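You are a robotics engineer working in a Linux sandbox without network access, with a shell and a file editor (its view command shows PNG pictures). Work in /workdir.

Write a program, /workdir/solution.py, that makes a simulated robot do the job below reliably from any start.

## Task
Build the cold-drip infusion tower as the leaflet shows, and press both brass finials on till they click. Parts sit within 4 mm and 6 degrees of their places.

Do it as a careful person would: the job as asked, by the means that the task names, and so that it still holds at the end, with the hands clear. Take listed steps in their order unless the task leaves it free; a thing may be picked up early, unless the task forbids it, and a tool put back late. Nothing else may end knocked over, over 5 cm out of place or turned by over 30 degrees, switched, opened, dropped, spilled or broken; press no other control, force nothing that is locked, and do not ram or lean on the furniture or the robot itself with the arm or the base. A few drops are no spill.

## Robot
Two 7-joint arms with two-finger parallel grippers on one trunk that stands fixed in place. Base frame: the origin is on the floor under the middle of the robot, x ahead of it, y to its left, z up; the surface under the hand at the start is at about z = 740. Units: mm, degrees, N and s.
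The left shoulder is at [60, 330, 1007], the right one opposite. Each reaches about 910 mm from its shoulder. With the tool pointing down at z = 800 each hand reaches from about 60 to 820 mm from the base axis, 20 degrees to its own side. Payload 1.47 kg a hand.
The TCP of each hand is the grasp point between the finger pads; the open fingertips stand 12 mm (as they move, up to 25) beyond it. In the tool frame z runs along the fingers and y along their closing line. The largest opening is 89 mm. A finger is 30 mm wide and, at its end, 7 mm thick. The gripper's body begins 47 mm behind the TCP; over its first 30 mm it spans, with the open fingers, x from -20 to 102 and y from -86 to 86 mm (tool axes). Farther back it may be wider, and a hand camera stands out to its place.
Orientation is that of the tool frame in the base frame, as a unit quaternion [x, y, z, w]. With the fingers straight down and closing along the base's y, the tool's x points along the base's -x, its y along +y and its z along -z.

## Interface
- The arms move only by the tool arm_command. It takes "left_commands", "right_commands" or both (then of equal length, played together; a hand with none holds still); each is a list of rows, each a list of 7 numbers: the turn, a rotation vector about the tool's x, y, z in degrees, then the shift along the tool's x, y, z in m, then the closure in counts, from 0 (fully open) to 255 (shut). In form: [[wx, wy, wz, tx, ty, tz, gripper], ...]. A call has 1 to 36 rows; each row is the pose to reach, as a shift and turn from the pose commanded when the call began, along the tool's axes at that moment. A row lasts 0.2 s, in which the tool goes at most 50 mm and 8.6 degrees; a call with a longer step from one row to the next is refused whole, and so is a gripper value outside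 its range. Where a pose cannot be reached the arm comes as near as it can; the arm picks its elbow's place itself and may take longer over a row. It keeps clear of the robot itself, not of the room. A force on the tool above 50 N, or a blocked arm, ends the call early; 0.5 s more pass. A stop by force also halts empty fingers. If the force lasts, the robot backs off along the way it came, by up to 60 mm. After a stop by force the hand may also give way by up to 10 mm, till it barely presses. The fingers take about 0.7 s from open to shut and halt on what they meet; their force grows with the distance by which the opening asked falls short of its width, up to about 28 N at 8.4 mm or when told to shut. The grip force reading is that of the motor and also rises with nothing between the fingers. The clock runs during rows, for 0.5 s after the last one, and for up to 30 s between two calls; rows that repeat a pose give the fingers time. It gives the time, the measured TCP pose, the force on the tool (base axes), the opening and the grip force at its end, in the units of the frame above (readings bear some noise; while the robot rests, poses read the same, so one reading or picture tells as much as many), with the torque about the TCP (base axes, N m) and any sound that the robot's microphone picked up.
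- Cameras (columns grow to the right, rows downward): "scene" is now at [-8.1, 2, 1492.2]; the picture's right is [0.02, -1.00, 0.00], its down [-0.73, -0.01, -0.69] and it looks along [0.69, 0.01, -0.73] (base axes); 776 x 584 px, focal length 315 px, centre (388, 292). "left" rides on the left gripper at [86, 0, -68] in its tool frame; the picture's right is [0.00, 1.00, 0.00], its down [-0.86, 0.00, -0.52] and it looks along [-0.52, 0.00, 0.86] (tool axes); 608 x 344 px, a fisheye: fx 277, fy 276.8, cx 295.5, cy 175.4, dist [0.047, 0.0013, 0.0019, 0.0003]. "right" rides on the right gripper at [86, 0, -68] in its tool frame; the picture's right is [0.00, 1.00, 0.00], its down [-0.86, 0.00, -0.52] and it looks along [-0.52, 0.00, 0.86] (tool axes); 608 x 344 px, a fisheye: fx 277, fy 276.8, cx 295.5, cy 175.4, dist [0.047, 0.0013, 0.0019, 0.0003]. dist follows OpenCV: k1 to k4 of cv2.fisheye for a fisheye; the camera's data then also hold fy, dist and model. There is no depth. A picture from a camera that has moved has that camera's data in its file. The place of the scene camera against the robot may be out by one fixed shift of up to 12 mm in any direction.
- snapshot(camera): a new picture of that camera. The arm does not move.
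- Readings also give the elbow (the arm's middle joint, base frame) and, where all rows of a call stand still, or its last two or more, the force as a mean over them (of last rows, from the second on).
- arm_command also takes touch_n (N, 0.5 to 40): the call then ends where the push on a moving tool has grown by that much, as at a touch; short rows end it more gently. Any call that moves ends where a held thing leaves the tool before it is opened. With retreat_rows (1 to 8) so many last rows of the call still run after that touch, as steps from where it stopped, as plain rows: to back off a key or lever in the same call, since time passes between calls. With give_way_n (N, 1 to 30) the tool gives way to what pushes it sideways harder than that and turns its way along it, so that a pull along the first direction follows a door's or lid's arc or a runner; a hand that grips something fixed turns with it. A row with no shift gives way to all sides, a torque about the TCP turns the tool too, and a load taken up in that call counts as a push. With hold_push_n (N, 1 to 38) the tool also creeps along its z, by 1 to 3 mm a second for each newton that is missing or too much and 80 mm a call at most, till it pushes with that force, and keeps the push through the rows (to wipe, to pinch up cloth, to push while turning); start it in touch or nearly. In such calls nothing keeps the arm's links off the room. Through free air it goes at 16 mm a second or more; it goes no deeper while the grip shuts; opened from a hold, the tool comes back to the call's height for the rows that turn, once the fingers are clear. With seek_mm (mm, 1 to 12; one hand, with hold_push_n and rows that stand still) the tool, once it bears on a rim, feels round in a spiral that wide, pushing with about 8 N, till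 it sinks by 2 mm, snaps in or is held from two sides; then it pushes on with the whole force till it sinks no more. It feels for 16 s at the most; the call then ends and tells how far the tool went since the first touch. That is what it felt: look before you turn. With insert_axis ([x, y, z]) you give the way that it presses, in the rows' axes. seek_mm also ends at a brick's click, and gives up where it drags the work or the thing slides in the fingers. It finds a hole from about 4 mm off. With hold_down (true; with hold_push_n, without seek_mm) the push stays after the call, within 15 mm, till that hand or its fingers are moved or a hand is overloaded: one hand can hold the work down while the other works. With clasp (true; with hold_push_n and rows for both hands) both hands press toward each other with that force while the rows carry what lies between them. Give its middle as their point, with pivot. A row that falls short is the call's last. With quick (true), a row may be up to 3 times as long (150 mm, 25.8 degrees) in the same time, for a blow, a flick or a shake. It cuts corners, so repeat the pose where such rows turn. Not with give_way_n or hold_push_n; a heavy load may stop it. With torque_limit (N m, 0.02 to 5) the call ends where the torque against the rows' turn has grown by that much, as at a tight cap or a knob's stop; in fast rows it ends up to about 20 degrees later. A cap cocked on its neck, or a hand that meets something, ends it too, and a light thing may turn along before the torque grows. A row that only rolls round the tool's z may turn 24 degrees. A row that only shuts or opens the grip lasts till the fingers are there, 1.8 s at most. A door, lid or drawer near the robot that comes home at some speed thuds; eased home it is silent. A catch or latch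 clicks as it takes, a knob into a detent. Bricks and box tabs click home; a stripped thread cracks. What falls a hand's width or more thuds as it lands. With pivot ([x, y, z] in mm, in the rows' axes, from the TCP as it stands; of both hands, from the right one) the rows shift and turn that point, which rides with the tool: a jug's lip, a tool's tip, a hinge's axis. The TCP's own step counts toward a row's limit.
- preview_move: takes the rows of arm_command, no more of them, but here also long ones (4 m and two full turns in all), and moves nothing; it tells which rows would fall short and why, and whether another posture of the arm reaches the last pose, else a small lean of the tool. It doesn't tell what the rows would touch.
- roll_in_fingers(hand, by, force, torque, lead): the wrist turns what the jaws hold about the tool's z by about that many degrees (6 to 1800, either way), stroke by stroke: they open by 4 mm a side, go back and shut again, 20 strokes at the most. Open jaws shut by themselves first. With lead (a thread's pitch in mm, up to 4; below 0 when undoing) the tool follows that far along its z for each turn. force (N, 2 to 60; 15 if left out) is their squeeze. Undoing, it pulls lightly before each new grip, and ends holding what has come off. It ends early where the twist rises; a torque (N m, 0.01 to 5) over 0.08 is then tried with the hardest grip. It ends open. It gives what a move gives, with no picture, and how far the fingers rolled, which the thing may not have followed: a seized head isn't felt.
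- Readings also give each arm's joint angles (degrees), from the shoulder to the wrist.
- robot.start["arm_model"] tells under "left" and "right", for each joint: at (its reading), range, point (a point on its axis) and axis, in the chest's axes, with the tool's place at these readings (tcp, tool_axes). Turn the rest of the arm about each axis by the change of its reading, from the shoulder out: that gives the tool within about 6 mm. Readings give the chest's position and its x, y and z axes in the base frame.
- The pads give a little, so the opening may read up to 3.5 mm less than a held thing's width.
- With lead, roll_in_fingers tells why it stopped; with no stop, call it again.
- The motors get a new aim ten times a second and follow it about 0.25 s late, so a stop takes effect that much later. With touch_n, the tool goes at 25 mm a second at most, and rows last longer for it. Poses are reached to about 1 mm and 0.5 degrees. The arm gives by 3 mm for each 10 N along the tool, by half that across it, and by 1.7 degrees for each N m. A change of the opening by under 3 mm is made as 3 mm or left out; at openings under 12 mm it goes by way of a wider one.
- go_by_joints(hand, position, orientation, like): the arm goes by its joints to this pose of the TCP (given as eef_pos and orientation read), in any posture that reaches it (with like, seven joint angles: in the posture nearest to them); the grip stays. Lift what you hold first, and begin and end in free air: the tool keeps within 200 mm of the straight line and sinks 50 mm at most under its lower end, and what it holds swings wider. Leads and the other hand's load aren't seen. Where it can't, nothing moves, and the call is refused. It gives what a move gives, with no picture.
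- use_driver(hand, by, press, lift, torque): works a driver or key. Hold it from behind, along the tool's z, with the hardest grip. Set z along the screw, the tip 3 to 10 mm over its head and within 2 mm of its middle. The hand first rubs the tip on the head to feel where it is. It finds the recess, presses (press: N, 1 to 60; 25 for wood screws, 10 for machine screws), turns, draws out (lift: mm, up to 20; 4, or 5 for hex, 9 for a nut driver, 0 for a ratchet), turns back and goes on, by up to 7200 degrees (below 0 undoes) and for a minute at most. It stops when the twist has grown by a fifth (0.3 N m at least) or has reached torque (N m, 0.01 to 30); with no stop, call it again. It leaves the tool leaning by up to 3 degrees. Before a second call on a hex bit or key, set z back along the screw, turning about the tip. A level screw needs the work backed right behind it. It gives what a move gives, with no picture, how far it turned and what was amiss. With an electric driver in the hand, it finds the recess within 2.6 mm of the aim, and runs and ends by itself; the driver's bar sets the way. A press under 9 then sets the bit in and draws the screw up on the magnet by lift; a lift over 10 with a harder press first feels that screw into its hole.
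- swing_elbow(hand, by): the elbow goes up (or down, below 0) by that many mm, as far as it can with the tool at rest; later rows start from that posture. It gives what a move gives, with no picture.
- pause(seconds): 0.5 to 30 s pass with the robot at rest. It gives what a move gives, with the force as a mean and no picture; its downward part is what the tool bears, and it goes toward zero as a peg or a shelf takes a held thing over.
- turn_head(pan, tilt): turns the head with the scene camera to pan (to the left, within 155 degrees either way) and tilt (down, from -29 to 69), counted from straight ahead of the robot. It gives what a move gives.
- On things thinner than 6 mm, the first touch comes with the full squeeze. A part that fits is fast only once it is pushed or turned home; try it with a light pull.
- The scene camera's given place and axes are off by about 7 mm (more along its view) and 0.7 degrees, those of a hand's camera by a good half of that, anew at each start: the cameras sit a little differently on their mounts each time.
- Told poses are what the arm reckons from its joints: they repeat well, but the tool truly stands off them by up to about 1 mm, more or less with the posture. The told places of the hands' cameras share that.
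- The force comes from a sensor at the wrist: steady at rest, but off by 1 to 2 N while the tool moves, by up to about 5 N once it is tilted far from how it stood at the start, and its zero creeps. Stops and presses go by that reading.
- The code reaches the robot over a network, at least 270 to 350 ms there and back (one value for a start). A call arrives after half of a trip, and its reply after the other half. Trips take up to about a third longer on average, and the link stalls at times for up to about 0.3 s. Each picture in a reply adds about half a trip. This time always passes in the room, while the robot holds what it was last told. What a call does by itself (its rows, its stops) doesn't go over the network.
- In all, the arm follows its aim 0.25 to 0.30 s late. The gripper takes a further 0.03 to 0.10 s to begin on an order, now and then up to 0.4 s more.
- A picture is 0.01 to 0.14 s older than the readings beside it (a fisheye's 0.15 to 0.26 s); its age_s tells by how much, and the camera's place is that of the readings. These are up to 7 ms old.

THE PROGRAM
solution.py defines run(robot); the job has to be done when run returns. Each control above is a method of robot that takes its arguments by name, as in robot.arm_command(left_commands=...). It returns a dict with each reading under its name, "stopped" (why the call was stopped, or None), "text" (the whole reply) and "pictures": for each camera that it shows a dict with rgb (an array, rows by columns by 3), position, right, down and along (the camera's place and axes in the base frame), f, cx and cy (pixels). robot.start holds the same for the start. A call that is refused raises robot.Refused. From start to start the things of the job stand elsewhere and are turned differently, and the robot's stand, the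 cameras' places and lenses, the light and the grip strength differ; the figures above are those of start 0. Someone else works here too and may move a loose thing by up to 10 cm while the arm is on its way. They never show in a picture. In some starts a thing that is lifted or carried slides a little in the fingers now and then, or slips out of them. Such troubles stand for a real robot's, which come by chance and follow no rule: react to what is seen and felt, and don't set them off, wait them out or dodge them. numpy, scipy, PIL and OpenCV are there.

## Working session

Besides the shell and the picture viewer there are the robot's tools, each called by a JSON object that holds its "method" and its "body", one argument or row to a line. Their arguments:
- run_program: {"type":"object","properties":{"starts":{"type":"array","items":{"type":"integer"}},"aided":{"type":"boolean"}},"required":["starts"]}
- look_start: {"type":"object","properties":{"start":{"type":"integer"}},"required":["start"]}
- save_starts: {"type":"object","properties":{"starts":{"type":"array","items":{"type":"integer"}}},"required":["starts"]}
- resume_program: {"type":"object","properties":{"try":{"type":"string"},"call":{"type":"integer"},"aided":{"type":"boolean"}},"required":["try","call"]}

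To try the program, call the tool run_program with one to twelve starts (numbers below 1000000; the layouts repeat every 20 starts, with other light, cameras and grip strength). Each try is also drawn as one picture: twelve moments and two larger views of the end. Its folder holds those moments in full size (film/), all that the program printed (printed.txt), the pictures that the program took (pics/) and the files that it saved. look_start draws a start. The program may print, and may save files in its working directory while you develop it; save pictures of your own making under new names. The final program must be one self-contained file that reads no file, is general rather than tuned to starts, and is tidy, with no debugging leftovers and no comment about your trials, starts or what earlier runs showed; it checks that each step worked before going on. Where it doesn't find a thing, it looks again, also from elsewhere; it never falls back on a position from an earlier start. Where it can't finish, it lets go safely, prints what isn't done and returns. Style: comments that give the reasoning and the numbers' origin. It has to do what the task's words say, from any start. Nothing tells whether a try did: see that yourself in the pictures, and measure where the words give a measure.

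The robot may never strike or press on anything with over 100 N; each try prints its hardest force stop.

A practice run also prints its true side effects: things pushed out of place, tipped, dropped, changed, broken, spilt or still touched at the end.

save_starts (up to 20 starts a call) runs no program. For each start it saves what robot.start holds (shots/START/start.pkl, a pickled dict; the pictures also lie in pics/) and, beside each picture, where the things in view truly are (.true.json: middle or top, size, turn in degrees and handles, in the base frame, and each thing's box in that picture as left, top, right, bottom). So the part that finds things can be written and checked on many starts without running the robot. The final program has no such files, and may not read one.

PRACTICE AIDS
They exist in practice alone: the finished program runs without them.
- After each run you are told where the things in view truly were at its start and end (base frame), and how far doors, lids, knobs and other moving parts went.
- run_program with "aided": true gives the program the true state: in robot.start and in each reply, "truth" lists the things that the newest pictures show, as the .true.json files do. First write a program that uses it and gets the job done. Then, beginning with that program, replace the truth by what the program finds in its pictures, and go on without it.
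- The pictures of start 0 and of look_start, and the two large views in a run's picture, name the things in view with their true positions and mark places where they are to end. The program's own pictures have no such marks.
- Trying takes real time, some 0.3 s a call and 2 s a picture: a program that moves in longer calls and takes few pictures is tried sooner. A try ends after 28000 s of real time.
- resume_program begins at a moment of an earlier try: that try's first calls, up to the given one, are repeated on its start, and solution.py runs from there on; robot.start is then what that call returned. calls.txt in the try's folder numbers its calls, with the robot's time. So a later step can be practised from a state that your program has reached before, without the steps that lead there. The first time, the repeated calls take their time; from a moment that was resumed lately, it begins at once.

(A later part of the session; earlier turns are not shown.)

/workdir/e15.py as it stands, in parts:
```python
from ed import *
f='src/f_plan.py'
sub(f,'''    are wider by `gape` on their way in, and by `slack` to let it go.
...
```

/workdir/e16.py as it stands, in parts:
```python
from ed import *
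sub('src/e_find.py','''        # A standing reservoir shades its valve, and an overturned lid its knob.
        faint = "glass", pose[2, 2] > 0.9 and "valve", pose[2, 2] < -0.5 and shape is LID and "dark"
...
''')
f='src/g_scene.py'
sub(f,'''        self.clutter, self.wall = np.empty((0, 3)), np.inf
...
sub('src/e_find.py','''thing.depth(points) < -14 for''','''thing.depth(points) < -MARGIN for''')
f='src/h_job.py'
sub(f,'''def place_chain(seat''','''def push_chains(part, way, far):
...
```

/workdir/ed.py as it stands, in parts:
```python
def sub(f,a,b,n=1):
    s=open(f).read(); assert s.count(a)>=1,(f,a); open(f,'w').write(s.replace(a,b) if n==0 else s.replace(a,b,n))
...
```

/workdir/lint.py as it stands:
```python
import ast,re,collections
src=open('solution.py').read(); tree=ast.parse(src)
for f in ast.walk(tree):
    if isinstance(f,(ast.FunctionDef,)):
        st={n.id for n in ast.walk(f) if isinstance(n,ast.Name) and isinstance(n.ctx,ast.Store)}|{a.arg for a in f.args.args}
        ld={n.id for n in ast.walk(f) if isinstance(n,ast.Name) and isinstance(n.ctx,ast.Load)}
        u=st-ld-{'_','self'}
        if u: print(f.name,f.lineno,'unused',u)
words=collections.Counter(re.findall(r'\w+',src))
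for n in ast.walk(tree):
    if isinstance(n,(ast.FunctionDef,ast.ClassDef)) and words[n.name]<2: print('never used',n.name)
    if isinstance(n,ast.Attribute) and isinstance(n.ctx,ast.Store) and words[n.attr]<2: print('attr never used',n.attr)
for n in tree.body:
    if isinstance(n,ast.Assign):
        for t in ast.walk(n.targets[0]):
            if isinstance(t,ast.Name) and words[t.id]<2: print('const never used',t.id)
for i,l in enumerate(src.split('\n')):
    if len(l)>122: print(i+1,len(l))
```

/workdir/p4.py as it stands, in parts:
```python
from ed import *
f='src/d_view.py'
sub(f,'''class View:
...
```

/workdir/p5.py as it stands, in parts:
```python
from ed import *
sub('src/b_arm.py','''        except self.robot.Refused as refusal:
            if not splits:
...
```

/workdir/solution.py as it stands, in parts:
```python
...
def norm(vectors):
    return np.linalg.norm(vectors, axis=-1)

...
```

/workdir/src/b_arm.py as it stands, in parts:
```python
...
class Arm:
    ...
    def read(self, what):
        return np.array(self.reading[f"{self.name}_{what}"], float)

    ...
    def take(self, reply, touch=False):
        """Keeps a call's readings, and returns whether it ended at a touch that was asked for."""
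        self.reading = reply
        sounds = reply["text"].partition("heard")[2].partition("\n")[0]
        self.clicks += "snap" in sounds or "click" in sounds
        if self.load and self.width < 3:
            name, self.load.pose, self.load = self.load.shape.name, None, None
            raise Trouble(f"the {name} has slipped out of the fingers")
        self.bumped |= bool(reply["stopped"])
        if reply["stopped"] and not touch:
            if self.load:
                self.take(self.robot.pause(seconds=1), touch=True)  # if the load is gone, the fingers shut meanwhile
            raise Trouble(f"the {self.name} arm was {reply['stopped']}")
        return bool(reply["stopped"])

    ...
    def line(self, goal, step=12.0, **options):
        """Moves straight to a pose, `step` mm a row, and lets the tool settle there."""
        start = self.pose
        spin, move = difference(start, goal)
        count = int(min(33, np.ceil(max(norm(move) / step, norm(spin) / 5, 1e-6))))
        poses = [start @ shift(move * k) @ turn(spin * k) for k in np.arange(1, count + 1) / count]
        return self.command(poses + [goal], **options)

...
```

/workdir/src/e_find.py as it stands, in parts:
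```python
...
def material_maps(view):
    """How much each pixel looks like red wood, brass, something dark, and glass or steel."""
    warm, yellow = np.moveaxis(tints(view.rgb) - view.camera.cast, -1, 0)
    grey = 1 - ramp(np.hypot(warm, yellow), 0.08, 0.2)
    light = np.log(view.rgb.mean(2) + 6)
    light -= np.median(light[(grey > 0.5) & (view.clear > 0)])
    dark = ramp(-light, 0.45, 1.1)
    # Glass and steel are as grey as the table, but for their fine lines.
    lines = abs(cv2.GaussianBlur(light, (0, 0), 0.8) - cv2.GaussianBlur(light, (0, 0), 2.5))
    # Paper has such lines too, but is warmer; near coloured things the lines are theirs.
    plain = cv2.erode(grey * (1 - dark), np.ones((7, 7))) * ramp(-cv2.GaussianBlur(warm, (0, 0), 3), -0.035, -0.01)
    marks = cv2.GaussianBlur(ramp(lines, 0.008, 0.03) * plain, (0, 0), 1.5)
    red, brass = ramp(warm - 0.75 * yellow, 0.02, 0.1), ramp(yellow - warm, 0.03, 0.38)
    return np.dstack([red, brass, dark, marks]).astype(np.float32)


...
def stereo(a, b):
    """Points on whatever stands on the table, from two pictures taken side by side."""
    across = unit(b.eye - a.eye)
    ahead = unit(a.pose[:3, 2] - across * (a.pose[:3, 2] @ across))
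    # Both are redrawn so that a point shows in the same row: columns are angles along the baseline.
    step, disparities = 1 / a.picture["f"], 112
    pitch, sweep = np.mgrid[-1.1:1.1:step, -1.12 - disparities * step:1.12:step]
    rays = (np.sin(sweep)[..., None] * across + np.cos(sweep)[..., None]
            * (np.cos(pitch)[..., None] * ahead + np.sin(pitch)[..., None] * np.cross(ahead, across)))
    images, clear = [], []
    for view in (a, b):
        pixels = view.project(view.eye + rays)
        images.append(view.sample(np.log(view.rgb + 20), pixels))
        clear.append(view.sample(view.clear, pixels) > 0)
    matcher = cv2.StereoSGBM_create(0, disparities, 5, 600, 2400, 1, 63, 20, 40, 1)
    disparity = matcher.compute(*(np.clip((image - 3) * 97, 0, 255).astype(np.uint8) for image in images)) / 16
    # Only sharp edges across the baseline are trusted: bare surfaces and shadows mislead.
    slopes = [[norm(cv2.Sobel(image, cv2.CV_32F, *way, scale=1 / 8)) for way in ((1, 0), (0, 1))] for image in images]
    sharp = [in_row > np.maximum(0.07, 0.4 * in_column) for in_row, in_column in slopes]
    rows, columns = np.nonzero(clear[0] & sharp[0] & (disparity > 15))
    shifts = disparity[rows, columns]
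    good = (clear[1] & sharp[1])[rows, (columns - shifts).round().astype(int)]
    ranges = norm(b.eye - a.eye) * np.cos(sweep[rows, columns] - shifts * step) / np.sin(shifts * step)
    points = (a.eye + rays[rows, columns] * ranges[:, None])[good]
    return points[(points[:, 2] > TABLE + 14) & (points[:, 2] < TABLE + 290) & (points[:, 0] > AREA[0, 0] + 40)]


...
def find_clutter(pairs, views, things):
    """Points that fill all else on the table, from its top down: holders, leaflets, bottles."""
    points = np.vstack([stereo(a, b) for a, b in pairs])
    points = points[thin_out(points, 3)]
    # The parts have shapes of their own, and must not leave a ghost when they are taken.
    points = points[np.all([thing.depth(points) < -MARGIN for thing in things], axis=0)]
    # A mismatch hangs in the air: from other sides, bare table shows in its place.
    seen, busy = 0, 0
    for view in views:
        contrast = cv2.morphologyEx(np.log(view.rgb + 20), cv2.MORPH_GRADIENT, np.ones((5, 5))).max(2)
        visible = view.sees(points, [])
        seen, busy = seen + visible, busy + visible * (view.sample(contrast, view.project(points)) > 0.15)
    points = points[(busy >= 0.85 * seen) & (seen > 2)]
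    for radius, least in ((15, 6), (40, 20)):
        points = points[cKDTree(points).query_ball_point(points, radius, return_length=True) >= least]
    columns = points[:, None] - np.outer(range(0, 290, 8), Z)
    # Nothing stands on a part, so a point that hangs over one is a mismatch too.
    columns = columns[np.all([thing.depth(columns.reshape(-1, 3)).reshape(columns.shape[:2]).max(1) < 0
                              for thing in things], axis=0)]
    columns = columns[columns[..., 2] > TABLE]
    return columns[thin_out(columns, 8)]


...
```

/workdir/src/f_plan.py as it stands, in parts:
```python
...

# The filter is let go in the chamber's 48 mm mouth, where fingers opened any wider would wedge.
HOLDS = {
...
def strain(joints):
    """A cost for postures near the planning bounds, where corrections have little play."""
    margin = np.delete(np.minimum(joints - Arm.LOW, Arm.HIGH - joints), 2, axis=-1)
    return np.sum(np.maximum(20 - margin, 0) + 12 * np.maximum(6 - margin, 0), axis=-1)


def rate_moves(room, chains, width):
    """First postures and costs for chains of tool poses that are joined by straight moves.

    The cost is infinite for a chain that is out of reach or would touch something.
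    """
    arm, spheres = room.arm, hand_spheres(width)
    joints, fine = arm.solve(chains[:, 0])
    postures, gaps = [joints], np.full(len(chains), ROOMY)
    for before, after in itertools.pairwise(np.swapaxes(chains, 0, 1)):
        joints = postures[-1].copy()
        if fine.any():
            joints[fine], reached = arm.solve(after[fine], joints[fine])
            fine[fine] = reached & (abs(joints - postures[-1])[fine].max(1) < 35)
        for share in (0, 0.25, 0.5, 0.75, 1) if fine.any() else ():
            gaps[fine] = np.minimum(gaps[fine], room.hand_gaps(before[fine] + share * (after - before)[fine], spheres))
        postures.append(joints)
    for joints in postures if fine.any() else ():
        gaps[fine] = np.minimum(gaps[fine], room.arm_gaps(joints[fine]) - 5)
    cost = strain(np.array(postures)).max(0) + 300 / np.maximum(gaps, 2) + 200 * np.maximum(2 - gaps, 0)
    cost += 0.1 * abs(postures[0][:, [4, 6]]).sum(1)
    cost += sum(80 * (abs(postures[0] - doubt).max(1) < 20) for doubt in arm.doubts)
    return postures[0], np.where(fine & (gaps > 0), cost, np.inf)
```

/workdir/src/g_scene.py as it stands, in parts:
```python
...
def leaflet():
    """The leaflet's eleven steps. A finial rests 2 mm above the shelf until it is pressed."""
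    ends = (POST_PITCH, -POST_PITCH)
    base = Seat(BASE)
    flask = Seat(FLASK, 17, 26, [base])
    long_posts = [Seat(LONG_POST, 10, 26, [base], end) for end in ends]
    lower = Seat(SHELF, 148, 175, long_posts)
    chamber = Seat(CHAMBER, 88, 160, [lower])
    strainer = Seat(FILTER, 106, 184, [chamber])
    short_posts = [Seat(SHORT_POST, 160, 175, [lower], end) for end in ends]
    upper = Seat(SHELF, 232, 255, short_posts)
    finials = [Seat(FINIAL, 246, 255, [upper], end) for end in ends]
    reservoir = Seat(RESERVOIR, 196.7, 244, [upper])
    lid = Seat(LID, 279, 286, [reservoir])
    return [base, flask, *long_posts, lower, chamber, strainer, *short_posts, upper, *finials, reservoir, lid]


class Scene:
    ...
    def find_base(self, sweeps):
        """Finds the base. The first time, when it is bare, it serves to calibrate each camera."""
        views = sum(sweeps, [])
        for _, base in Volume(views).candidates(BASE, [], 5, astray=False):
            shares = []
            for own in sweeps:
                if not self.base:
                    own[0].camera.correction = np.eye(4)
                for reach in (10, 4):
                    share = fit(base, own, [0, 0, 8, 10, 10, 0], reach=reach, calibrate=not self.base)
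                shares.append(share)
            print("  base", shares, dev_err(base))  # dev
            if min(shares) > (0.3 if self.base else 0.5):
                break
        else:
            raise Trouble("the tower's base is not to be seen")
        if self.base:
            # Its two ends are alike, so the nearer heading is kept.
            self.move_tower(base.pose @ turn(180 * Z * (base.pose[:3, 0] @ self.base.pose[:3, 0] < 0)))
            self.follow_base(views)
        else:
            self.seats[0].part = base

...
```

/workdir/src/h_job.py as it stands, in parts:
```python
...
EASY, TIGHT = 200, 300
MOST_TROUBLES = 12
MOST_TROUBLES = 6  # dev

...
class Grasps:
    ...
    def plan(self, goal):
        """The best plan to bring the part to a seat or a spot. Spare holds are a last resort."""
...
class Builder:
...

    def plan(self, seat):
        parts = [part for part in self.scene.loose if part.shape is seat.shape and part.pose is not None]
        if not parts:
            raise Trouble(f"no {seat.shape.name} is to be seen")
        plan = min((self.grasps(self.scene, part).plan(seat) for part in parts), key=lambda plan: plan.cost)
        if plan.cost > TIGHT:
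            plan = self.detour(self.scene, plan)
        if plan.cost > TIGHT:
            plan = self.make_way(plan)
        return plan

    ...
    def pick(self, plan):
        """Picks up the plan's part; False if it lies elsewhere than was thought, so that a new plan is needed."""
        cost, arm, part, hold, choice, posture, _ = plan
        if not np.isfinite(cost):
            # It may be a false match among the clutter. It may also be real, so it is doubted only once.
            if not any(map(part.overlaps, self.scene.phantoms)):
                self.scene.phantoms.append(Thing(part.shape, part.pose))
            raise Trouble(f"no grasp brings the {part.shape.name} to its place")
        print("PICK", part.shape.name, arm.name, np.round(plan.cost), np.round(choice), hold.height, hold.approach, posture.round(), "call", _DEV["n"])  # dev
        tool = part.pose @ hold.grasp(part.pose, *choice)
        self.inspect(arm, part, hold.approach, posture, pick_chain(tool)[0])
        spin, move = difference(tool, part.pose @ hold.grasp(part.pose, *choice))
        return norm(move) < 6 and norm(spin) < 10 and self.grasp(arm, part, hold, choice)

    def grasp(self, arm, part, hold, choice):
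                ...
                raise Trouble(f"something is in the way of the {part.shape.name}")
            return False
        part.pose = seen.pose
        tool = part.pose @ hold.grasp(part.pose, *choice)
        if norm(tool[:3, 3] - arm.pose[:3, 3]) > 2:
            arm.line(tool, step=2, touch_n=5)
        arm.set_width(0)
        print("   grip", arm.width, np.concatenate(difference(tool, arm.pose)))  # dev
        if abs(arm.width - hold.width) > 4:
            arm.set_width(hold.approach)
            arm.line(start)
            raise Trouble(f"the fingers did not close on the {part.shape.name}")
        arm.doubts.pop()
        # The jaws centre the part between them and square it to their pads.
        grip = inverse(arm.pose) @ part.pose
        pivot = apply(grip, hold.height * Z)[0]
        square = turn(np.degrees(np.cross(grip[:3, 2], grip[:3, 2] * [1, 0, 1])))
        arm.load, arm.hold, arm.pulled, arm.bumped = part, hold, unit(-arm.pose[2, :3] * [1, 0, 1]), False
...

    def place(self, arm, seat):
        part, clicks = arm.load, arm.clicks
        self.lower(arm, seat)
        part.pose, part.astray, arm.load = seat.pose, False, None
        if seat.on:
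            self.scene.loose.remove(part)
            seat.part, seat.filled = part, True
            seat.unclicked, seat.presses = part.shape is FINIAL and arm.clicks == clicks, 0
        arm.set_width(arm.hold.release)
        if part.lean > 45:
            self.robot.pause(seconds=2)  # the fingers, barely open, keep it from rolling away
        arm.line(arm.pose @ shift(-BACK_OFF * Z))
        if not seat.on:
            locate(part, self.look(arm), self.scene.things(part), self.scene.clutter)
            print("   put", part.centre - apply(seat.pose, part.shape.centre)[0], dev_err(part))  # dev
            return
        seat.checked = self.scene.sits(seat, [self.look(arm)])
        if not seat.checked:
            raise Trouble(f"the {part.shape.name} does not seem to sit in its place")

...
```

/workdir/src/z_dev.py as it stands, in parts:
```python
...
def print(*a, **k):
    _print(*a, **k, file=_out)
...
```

```bash
cd /workdir; python3 - <<'E'
from ed import *
A,D,F,P,G,H='src/b_arm.py','src/d_view.py','src/e_find.py','src/f_plan.py','src/g_scene.py','src/h_job.py'
sub(A,'''        if self.load and self.width < 3:
''','''        if self.load and self.width < 3:  # the fingers keep squeezing, so they shut once it is gone
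''')
sub(A,'''        count = int(min(33, np.ceil(''','''        # A call takes 36 rows at most, each of which may turn by 8.6 degrees.
        count = int(min(33, np.ceil(''')
sub(F,'''    """How much each pixel looks like red wood, brass, something dark, and glass or steel."""
''','''    """How much each pixel looks like red wood, brass, something dark, and glass or steel.

    Each ramp runs from how the bare table looks to how the material does.
    """
''')
sub(F,'''    matcher = cv2.StereoSGBM_create(''','''    # The smoothness penalties are those that OpenCV advises for 5-pixel blocks in three colours.
    matcher = cv2.StereoSGBM_create(''')
sub(F,'''    for radius, least in ((15, 6), (40, 20)):
''','''    for radius, least in ((15, 6), (40, 20)):  # real things show many points close together
''')
sub(P,'''# The filter is let go in the chamber's 48 mm mouth''','''# Widths and heights follow from the parts' shapes. Each is held high up, so that it hangs straight.
# The filter is let go in the chamber's 48 mm mouth''')
sub(P,'''    cost = strain(np.array(postures))''','''    # Clearance costs little until it is down to a few mm, which is about what a pose can be out.
    cost = strain(np.array(postures))''')
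sub(G,'''    """The leaflet's eleven steps. A finial rests 2 mm above the shelf until it is pressed."""
''','''    """The leaflet's eleven steps, with heights that add up from the parts' sizes.

    A finial rests 2 mm above the shelf until it is pressed.
    """
''')
sub(G,'''            if min(shares) > (0.3 if self.base else 0.5):
''','''            if min(shares) > (0.3 if self.base else 0.5):  # the tower hides some of its edges
''')
sub(H,'''MOST_TROUBLES = 12
''','''MOST_TROUBLES = 12  # enough to mend several slips; beyond that, more attempts would only repeat
''')
sub(H,'''    def plan(self, seat):
''','''    def plan(self, seat):
        """The next move towards filling a seat: straight there, by way of the table, or clearing a neighbour."""
''')
sub(H,'''        return norm(move) < 6 and norm(spin) < 10 and''','''        # The plan's clearances hold only if the grasp is about where it was planned.
        return norm(move) < 6 and norm(spin) < 10 and''')
sub(H,'''        if abs(arm.width - hold.width) > 4:
''','''        if abs(arm.width - hold.width) > 4:  # the pads give by up to 3.5 mm
''')
sub(H,'''    def place(self, arm, seat):
''','''    def place(self, arm, seat):
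        """Sets the held part on a seat or a spot, lets go, and looks whether it has stayed there."""
''')
E
./mk.sh final; python3 lint.py; awk 'length>120{print FNR": "length}' solution.py; python3 - <<'E'
import ast
def bare(f):
    t=ast.parse(open(f).read())
    for n in ast.walk(t):
        if isinstance(n,(ast.FunctionDef,ast.ClassDef,ast.Module)) and ast.get_docstring(n) is not None: n.body=n.body[1:]
    return ast.dump(t)
print('same code as final_b:',bare('solution.py')==bare('old/final_b.py'))
E
grep -n -i "open(\|pickle\|truth\|workdir\|import \|print(" solution.py; grep -n -i "#.*\(trial\|start [0-9]\|run [0-9]\|earlier run\|practice\|TODO\)" solution.py; cp solution.py old/final_c.py; rm -rf old/src_final_c; cp -r src old/src_final_c; ls drop.txt
```

```text
1959 solution.py
edges 333 unused {'eye'}
never used run
same code as final_b: True
8:import copy
9:import itertools
10:from collections import namedtuple
12:import cv2
13:import numpy as np
14:from scipy import ndimage
15:from scipy.sparse.csgraph import dijkstra
16:from scipy.spatial import cKDTree
17:from scipy.spatial.transform import Rotation
1938:                print(f"Trouble: {trouble}.")
1949:                print(f"Trouble: {trouble}.")
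1952:        print("Not done: " + ", ".join(missing) + "." if missing else "The tower is built.")
ls: cannot access 'drop.txt': No such file or directory
```

{"method": "run_program", "body": {
  "starts": [284,285,286,287,288,289,290,291,292,293,294,295],
  "aided": false
}}

```text
start 284: the program ran to its end; ended at 601 s after 284 calls; force stops 0; side effects: none; picture: runs/041_start284/film.png
truly, at the start (base frame, mm): tower base middle [587.0, 76.0, 753.0], turned -160.0 degrees; long post middle [641.0, 418.0, 832.0], turned -96.0 degrees; short post middle [631.0, 319.0, 801.0], turned -96.0 degrees; ring shelf middle [397.0, 242.0, 746.0], turned -80.0 degrees; long post middle [636.0, 368.0, 832.0], turned -96.0 degrees; short post middle [626.0, 269.0, 801.0], turned -96.0 degrees; ring shelf middle [507.0, 300.0, 746.0], turned -92.0 degrees; infusion chamber middle [614.0, -153.0, 808.0], turned -90.0 degrees; steel filter middle [397.0, -282.0, 783.0], turned 39.0 degrees; drip reservoir middle [812.0, -166.0, 784.0], turned 35.0 degrees; wooden lid middle [478.0, -125.0, 753.0], turned -130.0 degrees; catch flask middle [479.0, -258.0, 773.0], turned -180.0 degrees; brass finial middle [338.0, -31.0, 751.0], turned 74.0 degrees; brass finial middle [400.0, -169.0, 751.0], turned 179.0 degrees; glassware holder middle [614.0, -198.0, 757.0], turned -90.0 degrees; post holder middle [634.0, 344.0, 753.0], turned -96.0 degrees
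truly, at the end (base frame, mm): tower base middle [587.0, 76.0, 753.0], turned -160.0 degrees; long post middle [647.0, 98.0, 832.0], turned -180.0 degrees; short post middle [527.0, 54.0, 947.0], turned -119.0 degrees; ring shelf middle [587.0, 76.0, 978.0], turned -160.0 degrees; long post middle [527.0, 54.0, 832.0], turned -135.0 degrees; short post middle [647.0, 98.0, 947.0], turned -45.0 degrees; ring shelf middle [587.0, 76.0, 894.0], turned -159.0 degrees; infusion chamber middle [588.0, 76.0, 876.0], turned -85.0 degrees; steel filter middle [587.0, 77.0, 889.0], turned 60.0 degrees; drip reservoir middle [587.0, 76.0, 981.0], turned 55.0 degrees; wooden lid middle [587.0, 75.0, 1032.0], turned -110.0 degrees; catch flask middle [587.0, 76.0, 790.0], turned -145.0 degrees; brass finial middle [647.0, 98.0, 1001.0], turned -11.0 degrees; brass finial middle [527.0, 54.0, 1001.0], turned -160.0 degrees
The tower is built.

start 285: the program ran to its end; ended at 747 s after 360 calls; force stops 0; side effects: none; picture: runs/041_start285/film.png
truly, at the start (base frame, mm): tower base middle [484.0, -26.0, 753.0], turned -91.0 degrees; long post middle [554.0, 266.0, 832.0], turned -101.0 degrees; short post middle [536.0, 168.0, 801.0], turned -101.0 degrees; ring shelf middle [382.0, 268.0, 746.0], turned 116.0 degrees; long post middle [545.0, 217.0, 832.0], turned -101.0 degrees; short post middle [527.0, 119.0, 801.0], turned -101.0 degrees; ring shelf middle [334.0, 10.0, 746.0], turned 85.0 degrees; infusion chamber middle [554.0, -203.0, 808.0], turned -77.0 degrees; steel filter middle [347.0, -139.0, 783.0], turned -41.0 degrees; drip reservoir middle [342.0, -252.0, 784.0], turned -107.0 degrees; wooden lid middle [384.0,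 -371.0, 753.0], turned -11.0 degrees; catch flask middle [550.0, -435.0, 773.0], turned -158.0 degrees; brass finial middle [462.0, -191.0, 751.0], turned 124.0 degrees; brass finial middle [588.0, -102.0, 751.0], turned -28.0 degrees; glassware holder middle [564.0, -246.0, 757.0], turned -77.0 degrees; post holder middle [540.0, 192.0, 753.0], turned -101.0 degrees
truly, at the end (base frame, mm): tower base middle [484.0, -26.0, 753.0], turned -91.0 degrees; long post middle [485.0, 38.0, 833.0], turned 169.0 degrees; short post middle [483.0, -89.0, 948.0], turned -131.0 degrees; ring shelf middle [484.0, -26.0, 978.0], turned 89.0 degrees; long post middle [483.0, -89.0, 833.0], turned -131.0 degrees; short post middle [485.0, 38.0, 947.0], turned -119.0 degrees; ring shelf middle [484.0, -26.0, 894.0], turned 89.0 degrees; infusion chamber middle [484.0, -26.0, 876.0], turned -67.0 degrees; steel filter middle [484.0, -26.0, 889.0], turned -12.0 degrees; drip reservoir middle [483.0, -26.0, 982.0], turned -78.0 degrees; wooden lid middle [484.0, -26.0, 1033.0], turned 48.0 degrees; catch flask middle [484.0, -26.0, 790.0], turned -84.0 degrees; brass finial middle [485.0, 38.0, 1001.0], turned 75.0 degrees; brass finial middle [483.0, -89.0, 1001.0], turned -129.0 degrees
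Trouble: the right arm was stopped in row 6 (right hand): the held thing left the tool; the commanded pose is now the measured one.
The tower is built.

start 286: the program ran to its end; ended at 580 s after 287 calls; force stops 0; side effects: none; picture: runs/041_start286/film.png
truly, at the start (base frame, mm): tower base middle [594.0, 10.0, 753.0], turned -92.0 degrees; long post middle [748.0, 384.0, 832.0], turned -90.0 degrees; short post middle [748.0, 284.0, 801.0], turned -90.0 degrees; ring shelf middle [483.0, 368.0, 746.0], turned 117.0 degrees; long post middle [748.0, 334.0, 832.0], turned -90.0 degrees; short post middle [748.0, 234.0, 801.0], turned -90.0 degrees; ring shelf middle [661.0, 276.0, 746.0], turned 89.0 degrees; infusion chamber middle [695.0, -197.0, 808.0], turned -80.0 degrees; steel filter middle [538.0, 185.0, 783.0], turned -160.0 degrees; drip reservoir middle [769.0, 75.0, 784.0], turned -50.0 degrees; wooden lid middle [485.0, -307.0, 753.0], turned 42.0 degrees; catch flask middle [507.0, -182.0, 773.0], turned 178.0 degrees; brass finial middle [461.0, -99.0, 751.0], turned 97.0 degrees; brass finial middle [608.0, -134.0, 751.0], turned 46.0 degrees; glassware holder middle [702.0, -242.0, 757.0], turned -80.0 degrees
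truly, at the end (base frame, mm): tower base middle [594.0, 10.0, 753.0], turned -92.0 degrees; long post middle [591.0, -55.0, 832.0], turned -122.0 degrees; short post middle [597.0, 74.0, 947.0], turned -47.0 degrees; ring shelf middle [595.0, 10.0, 894.0], turned 88.0 degrees; long post middle [597.0, 74.0, 832.0], turned -47.0 degrees; short post middle [592.0, -55.0, 947.0], turned -107.0 degrees; ring shelf middle [595.0, 9.0, 978.0], turned 88.0 degrees; infusion chamber middle [595.0, 10.0, 876.0], turned -68.0 degrees; steel filter middle [595.0, 10.0, 889.0], turned -177.0 degrees; drip reservoir middle [594.0, 9.0, 981.0], turned -21.0 degrees; wooden lid middle [594.0, 10.0, 1032.0], turned 8.0 degrees; catch flask middle [594.0, 9.0, 790.0], turned -170.0 degrees; brass finial middle [592.0, -55.0, 1001.0], turned 137.0 degrees; brass finial middle [597.0, 74.0, 1001.0], turned 55.0 degrees
The tower is built.

start 287: the program ran to its end; ended at 601 s after 281 calls; force stops 0; side effects: none; picture: runs/041_start287/film.png
truly, at the start (base frame, mm): tower base middle [688.0, -40.0, 753.0], turned -5.0 degrees; long post middle [763.0, 233.0, 832.0], turned -102.0 degrees; short post middle [743.0, 135.0, 801.0], turned -102.0 degrees; ring shelf middle [549.0, 130.0, 746.0], turned 95.0 degrees; long post middle [753.0, 184.0, 832.0], turned -102.0 degrees; short post middle [733.0, 86.0, 801.0], turned -102.0 degrees; ring shelf middle [573.0, 356.0, 746.0], turned 70.0 degrees; infusion chamber middle [701.0, -298.0, 808.0], turned -96.0 degrees; steel filter middle [462.0, -11.0, 783.0], turned 2.0 degrees; drip reservoir middle [807.0, -402.0, 785.0], turned -69.0 degrees; wooden lid middle [533.0, -374.0, 753.0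], turned 62.0 degrees; catch flask middle [533.0, -268.0, 773.0], turned 159.0 degrees; brass finial middle [686.0, -179.0, 751.0], turned -100.0 degrees; brass finial middle [476.0, -134.0, 751.0], turned -90.0 degrees; post holder middle [748.0, 159.0, 753.0], turned -102.0 degrees; glassware holder middle [696.0, -343.0, 757.0], turned -96.0 degrees
truly, at the end (base frame, mm): tower base middle [688.0, -40.0, 753.0], turned -5.0 degrees; short post middle [625.0, -35.0, 947.0], turned -61.0 degrees; ring shelf middle [689.0, -41.0, 894.0], turned -5.0 degrees; long post middle [624.0, -35.0, 832.0], turned -62.0 degrees; short post middle [752.0, -46.0, 947.0], turned -151.0 degrees; ring shelf middle [689.0, -40.0, 978.0], turned -5.0 degrees; infusion chamber middle [689.0, -41.0, 876.0], turned -72.0 degrees; steel filter middle [690.0, -40.0, 889.0], turned -19.0 degrees; drip reservoir middle [689.0, -40.0, 981.0], turned -43.0 degrees; wooden lid middle [688.0, -40.0, 1032.0], turned 177.0 degrees; catch flask middle [688.0, -40.0, 790.0], turned 139.0 degrees; brass finial middle [625.0, -35.0, 1001.0], turned 40.0 degrees; brass finial middle [752.0, -46.0, 1001.0], turned 176.0 degrees
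The tower is built.

start 288: the program ran to its end; ended at 582 s after 280 calls; force stops 0; side effects: none; picture: runs/041_start288/film.png
truly, at the start (base frame, mm): tower base middle [496.0, 31.0, 753.0], turned 2.0 degrees; long post middle [623.0, 287.0, 832.0], turned -74.0 degrees; short post middle [651.0, 191.0, 801.0], turned -74.0 degrees; ring shelf middle [385.0, 196.0, 746.0], turned 96.0 degrees; long post middle [637.0, 239.0, 832.0], turned -74.0 degrees; short post middle [666.0, 143.0, 801.0], turned -74.0 degrees; ring shelf middle [515.0, 193.0, 746.0], turned -85.0 degrees; infusion chamber middle [650.0, -226.0, 808.0], turned -86.0 degrees; steel filter middle [420.0, -417.0, 783.0], turned 109.0 degrees; drip reservoir middle [405.0, -222.0, 785.0], turned 130.0 degrees; wooden lid middle [660.0, -1.0, 753.0], turned 30.0 degrees; catch flask middle [494.0, -154.0, 773.0], turned -4.0 degrees; brass finial middle [358.0, -24.0, 751.0], turned 81.0 degrees; brass finial middle [409.0, -128.0, 751.0], turned -154.0 degrees; post holder middle [644.0, 215.0, 753.0], turned -74.0 degrees; glassware holder middle [652.0, -271.0, 757.0], turned -86.0 degrees
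truly, at the end (base frame, mm): tower base middle [496.0, 31.0, 753.0], turned 2.0 degrees; long post middle [433.0, 29.0, 832.0], turned -117.0 degrees; short post middle [433.0, 29.0, 947.0], turned -12.0 degrees; ring shelf middle [497.0, 31.0, 894.0], turned 1.0 degrees; long post middle [560.0, 32.0, 832.0], turned -43.0 degrees; short post middle [560.0, 32.0, 947.0], turned -42.0 degrees; ring shelf middle [497.0, 30.0, 978.0], turned -179.0 degrees; infusion chamber middle [497.0, 32.0, 876.0], turned -70.0 degrees; steel filter middle [498.0, 31.0, 889.0], turned 172.0 degrees; drip reservoir middle [497.0, 30.0, 981.0], turned 162.0 degrees; wooden lid middle [498.0, 30.0, 1032.0], turned -28.0 degrees; catch flask middle [496.0, 30.0, 790.0], turned 28.0 degrees; brass finial middle [433.0, 29.0, 1001.0], turned 75.0 degrees; brass finial middle [560.0, 32.0, 1001.0], turned -148.0 degrees
The tower is built.

start 289: the program ran to its end; ended at 575 s after 292 calls; force stops 0; side effects: none; picture: runs/041_start289/film.png
truly, at the start (base frame, mm): tower base middle [487.0, -15.0, 753.0], turned 147.0 degrees; long post middle [601.0, 280.0, 832.0], turned -96.0 degrees; short post middle [591.0, 180.0, 801.0], turned -96.0 degrees; ring shelf middle [406.0, 205.0, 746.0], turned -42.0 degrees; long post middle [596.0, 230.0, 832.0], turned -96.0 degrees; short post middle [585.0, 130.0, 801.0], turned -96.0 degrees; ring shelf middle [394.0, 402.0, 746.0], turned 155.0 degrees; infusion chamber middle [600.0, -232.0, 808.0], turned -100.0 degrees; steel filter middle [383.0, -319.0, 783.0], turned 91.0 degrees; drip reservoir middle [708.0, -304.0, 784.0], turned 27.0 degrees; wooden lid middle [460.0, -220.0, 753.0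], turned -18.0 degrees; catch flask middle [459.0, -444.0, 773.0], turned -115.0 degrees; brass finial middle [296.0, 2.0, 751.0], turned -131.0 degrees; brass finial middle [288.0, -173.0, 751.0], turned 51.0 degrees; glassware holder middle [592.0, -276.0, 757.0], turned -100.0 degrees; post holder middle [593.0, 205.0, 753.0], turned -96.0 degrees
truly, at the end (base frame, mm): tower base middle [487.0, -15.0, 753.0], turned 147.0 degrees; long post middle [540.0, -50.0, 832.0], turned -144.0 degrees; short post middle [540.0, -49.0, 947.0], turned -113.0 degrees; ring shelf middle [487.0, -15.0, 894.0], turned -33.0 degrees; long post middle [433.0, 20.0, 832.0], turned -53.0 degrees; short post middle [433.0, 20.0, 947.0], turned -54.0 degrees; ring shelf middle [487.0, -15.0, 978.0], turned 147.0 degrees; infusion chamber middle [487.0, -15.0, 876.0], turned -73.0 degrees; steel filter middle [488.0, -16.0, 889.0], turned 119.0 degrees; drip reservoir middle [487.0, -15.0, 981.0], turned 54.0 degrees; wooden lid middle [488.0, -15.0, 1032.0], turned 1.0 degrees; catch flask middle [487.0, -15.0, 790.0], turned -42.0 degrees; brass finial middle [433.0, 20.0, 1001.0], turned 72.0 degrees; brass finial middle [540.0, -49.0, 1001.0], turned -29.0 degrees
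The tower is built.

start 290: the program ran to its end; ended at 654 s after 313 calls; force stops 0; side effects: none; picture: runs/041_start290/film.png
truly, at the start (base frame, mm): tower base middle [439.0, 17.0, 753.0], turned -85.0 degrees; long post middle [551.0, 360.0, 832.0], turned -85.0 degrees; short post middle [561.0, 261.0, 801.0], turned -85.0 degrees; ring shelf middle [267.0, 330.0, 746.0], turned 115.0 degrees; long post middle [556.0, 311.0, 832.0], turned -85.0 degrees; short post middle [565.0, 211.0, 801.0], turned -85.0 degrees; ring shelf middle [434.0, 430.0, 746.0], turned -111.0 degrees; infusion chamber middle [518.0, -140.0, 808.0], turned -90.0 degrees; steel filter middle [543.0, -347.0, 783.0], turned -101.0 degrees; drip reservoir middle [668.0, -264.0, 785.0], turned 16.0 degrees; wooden lid middle [337.0, -214.0, 753.0], turned -93.0 degrees; catch flask middle [299.0, 65.0, 773.0], turned 85.0 degrees; brass finial middle [473.0, 200.0, 751.0], turned -22.0 degrees; brass finial middle [552.0, -2.0, 751.0], turned -87.0 degrees; glassware holder middle [518.0, -185.0, 757.0], turned -90.0 degrees; post holder middle [558.0, 286.0, 753.0], turned -85.0 degrees
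truly, at the end (base frame, mm): tower base middle [439.0, 17.0, 753.0], turned -85.0 degrees; long post middle [445.0, -47.0, 832.0], turned -124.0 degrees; short post middle [444.0, -47.0, 947.0], turned -110.0 degrees; ring shelf middle [439.0, 16.0, 978.0], turned -85.0 degrees; long post middle [434.0, 80.0, 832.0], turned -50.0 degrees; short post middle [434.0, 80.0, 947.0], turned -50.0 degrees; ring shelf middle [440.0, 17.0, 894.0], turned 95.0 degrees; infusion chamber middle [439.0, 16.0, 876.0], turned -86.0 degrees; steel filter middle [439.0, 15.0, 889.0], turned -52.0 degrees; drip reservoir middle [438.0, 15.0, 981.0], turned 51.0 degrees; wooden lid middle [438.0, 16.0, 1032.0], turned -74.0 degrees; catch flask middle [439.0, 16.0, 790.0], turned 75.0 degrees; brass finial middle [434.0, 80.0, 1001.0], turned -39.0 degrees; brass finial middle [444.0, -47.0, 1001.0], turned 96.0 degrees
The tower is built.

start 291: the program ran to its end; ended at 580 s after 290 calls; force stops 0; side effects: none; picture: runs/041_start291/film.png
truly, at the start (base frame, mm): tower base middle [535.0, 132.0, 753.0], turned -177.0 degrees; long post middle [704.0, 401.0, 832.0], turned -84.0 degrees; short post middle [715.0, 301.0, 801.0], turned -84.0 degrees; ring shelf middle [428.0, 369.0, 746.0], turned -98.0 degrees; long post middle [710.0, 351.0, 832.0], turned -84.0 degrees; short post middle [721.0, 251.0, 801.0], turned -84.0 degrees; ring shelf middle [577.0, 306.0, 746.0], turned -110.0 degrees; infusion chamber middle [664.0, -89.0, 808.0], turned -94.0 degrees; steel filter middle [381.0, 4.0, 783.0], turned -82.0 degrees; drip reservoir middle [676.0, -324.0, 784.0], turned -67.0 degrees; wooden lid middle [396.0, -122.0, 753.0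], turned -136.0 degrees; catch flask middle [539.0, -148.0, 773.0], turned 94.0 degrees; brass finial middle [509.0, -26.0, 751.0], turned 61.0 degrees; brass finial middle [481.0, 240.0, 751.0], turned -165.0 degrees; glassware holder middle [661.0, -134.0, 757.0], turned -94.0 degrees; post holder middle [712.0, 326.0, 753.0], turned -84.0 degrees
truly, at the end (base frame, mm): tower base middle [535.0, 132.0, 753.0], turned -177.0 degrees; long post middle [471.0, 128.0, 832.0], turned -110.0 degrees; short post middle [471.0, 128.0, 947.0], turned -110.0 degrees; ring shelf middle [535.0, 132.0, 978.0], turned -177.0 degrees; long post middle [599.0, 135.0, 832.0], turned -50.0 degrees; short post middle [599.0, 136.0, 947.0], turned -50.0 degrees; ring shelf middle [535.0, 132.0, 894.0], turned -177.0 degrees; infusion chamber middle [534.0, 132.0, 876.0], turned -75.0 degrees; steel filter middle [534.0, 132.0, 889.0], turned -64.0 degrees; drip reservoir middle [536.0, 132.0, 981.0], turned -20.0 degrees; wooden lid middle [536.0, 131.0, 1032.0], turned -103.0 degrees; catch flask middle [536.0, 132.0, 790.0], turned 142.0 degrees; brass finial middle [599.0, 136.0, 1001.0], turned -162.0 degrees; brass finial middle [471.0, 128.0, 1001.0], turned 152.0 degrees
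The tower is built.

start 292: the program ran to its end; ended at 716 s after 327 calls; force stops 0; side effects: none; picture: runs/041_start292/film.png
truly, at the start (base frame, mm): tower base middle [403.0, -29.0, 753.0], turned -88.0 degrees; long post middle [534.0, 321.0, 832.0], turned -101.0 degrees; short post middle [514.0, 223.0, 801.0], turned -101.0 degrees; ring shelf middle [290.0, 192.0, 746.0], turned -101.0 degrees; long post middle [524.0, 272.0, 832.0], turned -101.0 degrees; short post middle [505.0, 174.0, 801.0], turned -101.0 degrees; ring shelf middle [413.0, 187.0, 746.0], turned -90.0 degrees; infusion chamber middle [481.0, -249.0, 808.0], turned -84.0 degrees; steel filter middle [273.0, -157.0, 783.0], turned 11.0 degrees; drip reservoir middle [277.0, -384.0, 785.0], turned 107.0 degrees; wooden lid middle [297.0, -251.0, 753.0], turned -109.0 degrees; catch flask middle [261.0, 40.0, 773.0], turned -137.0 degrees; brass finial middle [360.0, -170.0, 751.0], turned 143.0 degrees; brass finial middle [506.0, -30.0, 751.0], turned -143.0 degrees; post holder middle [519.0, 248.0, 753.0], turned -101.0 degrees; glassware holder middle [486.0, -293.0, 757.0], turned -84.0 degrees
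truly, at the end (base frame, mm): tower base middle [403.0, -29.0, 753.0], turned -88.0 degrees; long post middle [401.0, 35.0, 832.0], turned 156.0 degrees; short post middle [406.0, -92.0, 947.0], turned -144.0 degrees; ring shelf middle [403.0, -29.0, 894.0], turned -88.0 degrees; long post middle [406.0, -93.0, 833.0], turned -161.0 degrees; short post middle [401.0, 34.0, 947.0], turned -114.0 degrees; ring shelf middle [403.0, -29.0, 978.0], turned -88.0 degrees; infusion chamber middle [403.0, -28.0, 876.0], turned -67.0 degrees; steel filter middle [403.0, -28.0, 889.0], turned 58.0 degrees; drip reservoir middle [403.0, -30.0, 981.0], turned -176.0 degrees; wooden lid middle [403.0, -29.0, 1032.0], turned -81.0 degrees; catch flask middle [403.0, -29.0, 790.0], turned -165.0 degrees; brass finial middle [401.0, 34.0, 1001.0], turned -59.0 degrees; brass finial middle [406.0, -92.0, 1001.0], turned 94.0 degrees
The tower is built.

start 293: the program ran to its end; ended at 615 s after 302 calls; force stops 0; side effects: none; picture: runs/041_start293/film.png
truly, at the start (base frame, mm): tower base middle [618.0, 10.0, 753.0], turned -90.0 degrees; long post middle [748.0, 381.0, 832.0], turned -83.0 degrees; short post middle [760.0, 282.0, 801.0], turned -83.0 degrees; ring shelf middle [474.0, 225.0, 746.0], turned -112.0 degrees; long post middle [754.0, 331.0, 832.0], turned -83.0 degrees; short post middle [766.0, 232.0, 801.0], turned -83.0 degrees; ring shelf middle [625.0, 260.0, 746.0], turned 70.0 degrees; infusion chamber middle [728.0, -222.0, 808.0], turned -78.0 degrees; steel filter middle [581.0, -140.0, 783.0], turned -84.0 degrees; drip reservoir middle [760.0, 14.0, 784.0], turned 63.0 degrees; wooden lid middle [485.0,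 -347.0, 753.0], turned 155.0 degrees; catch flask middle [476.0, -241.0, 773.0], turned 53.0 degrees; brass finial middle [513.0, -106.0, 751.0], turned -130.0 degrees; brass finial middle [713.0, -102.0, 751.0], turned 59.0 degrees
truly, at the end (base frame, mm): tower base middle [618.0, 10.0, 753.0], turned -90.0 degrees; long post middle [618.0, -54.0, 832.0], turned -127.0 degrees; short post middle [619.0, -54.0, 947.0], turned -114.0 degrees; ring shelf middle [619.0, 11.0, 894.0], turned -90.0 degrees; long post middle [618.0, 74.0, 832.0], turned -52.0 degrees; short post middle [618.0, 74.0, 947.0], turned -52.0 degrees; ring shelf middle [619.0, 10.0, 978.0], turned 90.0 degrees; infusion chamber middle [619.0, 11.0, 876.0], turned -63.0 degrees; steel filter middle [619.0, 11.0, 889.0], turned -85.0 degrees; drip reservoir middle [618.0, 11.0, 981.0], turned -11.0 degrees; wooden lid middle [619.0, 11.0, 1032.0], turned -101.0 degrees; catch flask middle [617.0, 11.0, 790.0], turned 67.0 degrees; brass finial middle [618.0, 74.0, 1001.0], turned 60.0 degrees; brass finial middle [619.0, -54.0, 1001.0], turned -164.0 degrees
The tower is built.

start 294: the program ran to its end; ended at 594 s after 286 calls; force stops 0; side effects: none; picture: runs/041_start294/film.png
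truly, at the start (base frame, mm): tower base middle [528.0, 6.0, 753.0], turned -74.0 degrees; long post middle [691.0, 292.0, 832.0], turned -91.0 degrees; short post middle [689.0, 192.0, 801.0], turned -91.0 degrees; ring shelf middle [417.0, 249.0, 746.0], turned -151.0 degrees; long post middle [690.0, 242.0, 832.0], turned -91.0 degrees; short post middle [688.0, 142.0, 801.0], turned -91.0 degrees; ring shelf middle [576.0, 264.0, 746.0], turned -89.0 degrees; infusion chamber middle [707.0, -160.0, 808.0], turned -106.0 degrees; steel filter middle [604.0, -384.0, 783.0], turned -73.0 degrees; drip reservoir middle [488.0, -175.0, 784.0], turned -54.0 degrees; wooden lid middle [402.0, -274.0, 753.0], turned 114.0 degrees; catch flask middle [484.0, -416.0, 773.0], turned -110.0 degrees; brass finial middle [406.0, -131.0, 751.0], turned -108.0 degrees; brass finial middle [573.0, -251.0, 751.0], turned 3.0 degrees; glassware holder middle [694.0, -203.0, 757.0], turned -106.0 degrees; post holder middle [689.0, 217.0, 753.0], turned -91.0 degrees
truly, at the end (base frame, mm): tower base middle [528.0, 6.0, 753.0], turned -74.0 degrees; long post middle [545.0, -56.0, 832.0], turned -135.0 degrees; short post middle [511.0, 67.0, 947.0], turned -46.0 degrees; ring shelf middle [528.0, 5.0, 978.0], turned 106.0 degrees; long post middle [511.0, 67.0, 832.0], turned -45.0 degrees; short post middle [545.0, -56.0, 947.0], turned -166.0 degrees; ring shelf middle [528.0, 5.0, 894.0], turned -74.0 degrees; infusion chamber middle [528.0, 6.0, 876.0], turned -91.0 degrees; steel filter middle [529.0, 5.0, 889.0], turned -28.0 degrees; drip reservoir middle [528.0, 4.0, 981.0], turned -23.0 degrees; wooden lid middle [528.0, 4.0, 1032.0], turned 144.0 degrees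; catch flask middle [528.0, 6.0, 790.0], turned -50.0 degrees; brass finial middle [511.0, 67.0, 1001.0], turned 76.0 degrees; brass finial middle [545.0, -56.0, 1001.0], turned -149.0 degrees
The tower is built.

start 295: the program ran to its end; ended at 592 s after 287 calls; force stops 0; side effects: none; picture: runs/041_start295/film.png
truly, at the start (base frame, mm): tower base middle [582.0, -52.0, 753.0], turned 86.0 degrees; long post middle [582.0, 335.0, 832.0], turned -89.0 degrees; short post middle [584.0, 235.0, 801.0], turned -89.0 degrees; ring shelf middle [343.0, 150.0, 746.0], turned -102.0 degrees; long post middle [583.0, 285.0, 832.0], turned -89.0 degrees; short post middle [585.0, 185.0, 801.0], turned -89.0 degrees; ring shelf middle [478.0, 188.0, 746.0], turned -105.0 degrees; infusion chamber middle [574.0, -284.0, 808.0], turned -95.0 degrees; steel filter middle [323.0, -136.0, 783.0], turned -120.0 degrees; drip reservoir middle [563.0, -482.0, 769.0], turned -4.0 degrees; wooden lid middle [347.0, -416.0, 753.0], turned -115.0 degrees; catch flask middle [392.0, -269.0, 773.0], turned -119.0 degrees; brass finial middle [393.0, -104.0, 751.0], turned -172.0 degrees; brass finial middle [443.0, -191.0, 751.0], turned -175.0 degrees; post holder middle [584.0, 260.0, 753.0], turned -89.0 degrees; glassware holder middle [570.0, -329.0, 757.0], turned -95.0 degrees
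truly, at the end (base frame, mm): tower base middle [582.0, -52.0, 753.0], turned 86.0 degrees; long post middle [578.0, -116.0, 832.0], turned -138.0 degrees; short post middle [578.0, -116.0, 947.0], turned -123.0 degrees; ring shelf middle [583.0, -52.0, 894.0], turned -94.0 degrees; long post middle [587.0, 12.0, 832.0], turned -48.0 degrees; short post middle [587.0, 12.0, 947.0], turned -48.0 degrees; ring shelf middle [582.0, -52.0, 978.0], turned -94.0 degrees; infusion chamber middle [583.0, -51.0, 876.0], turned -69.0 degrees; steel filter middle [583.0, -50.0, 889.0], turned -124.0 degrees; drip reservoir middle [582.0, -52.0, 981.0], turned 71.0 degrees; wooden lid middle [583.0, -52.0, 1032.0], turned 62.0 degrees; catch flask middle [583.0, -52.0, 790.0], turned -92.0 degrees; brass finial middle [578.0, -116.0, 1001.0], turned -153.0 degrees; brass finial middle [587.0, 12.0, 1001.0], turned 42.0 degrees
The tower is built.
```

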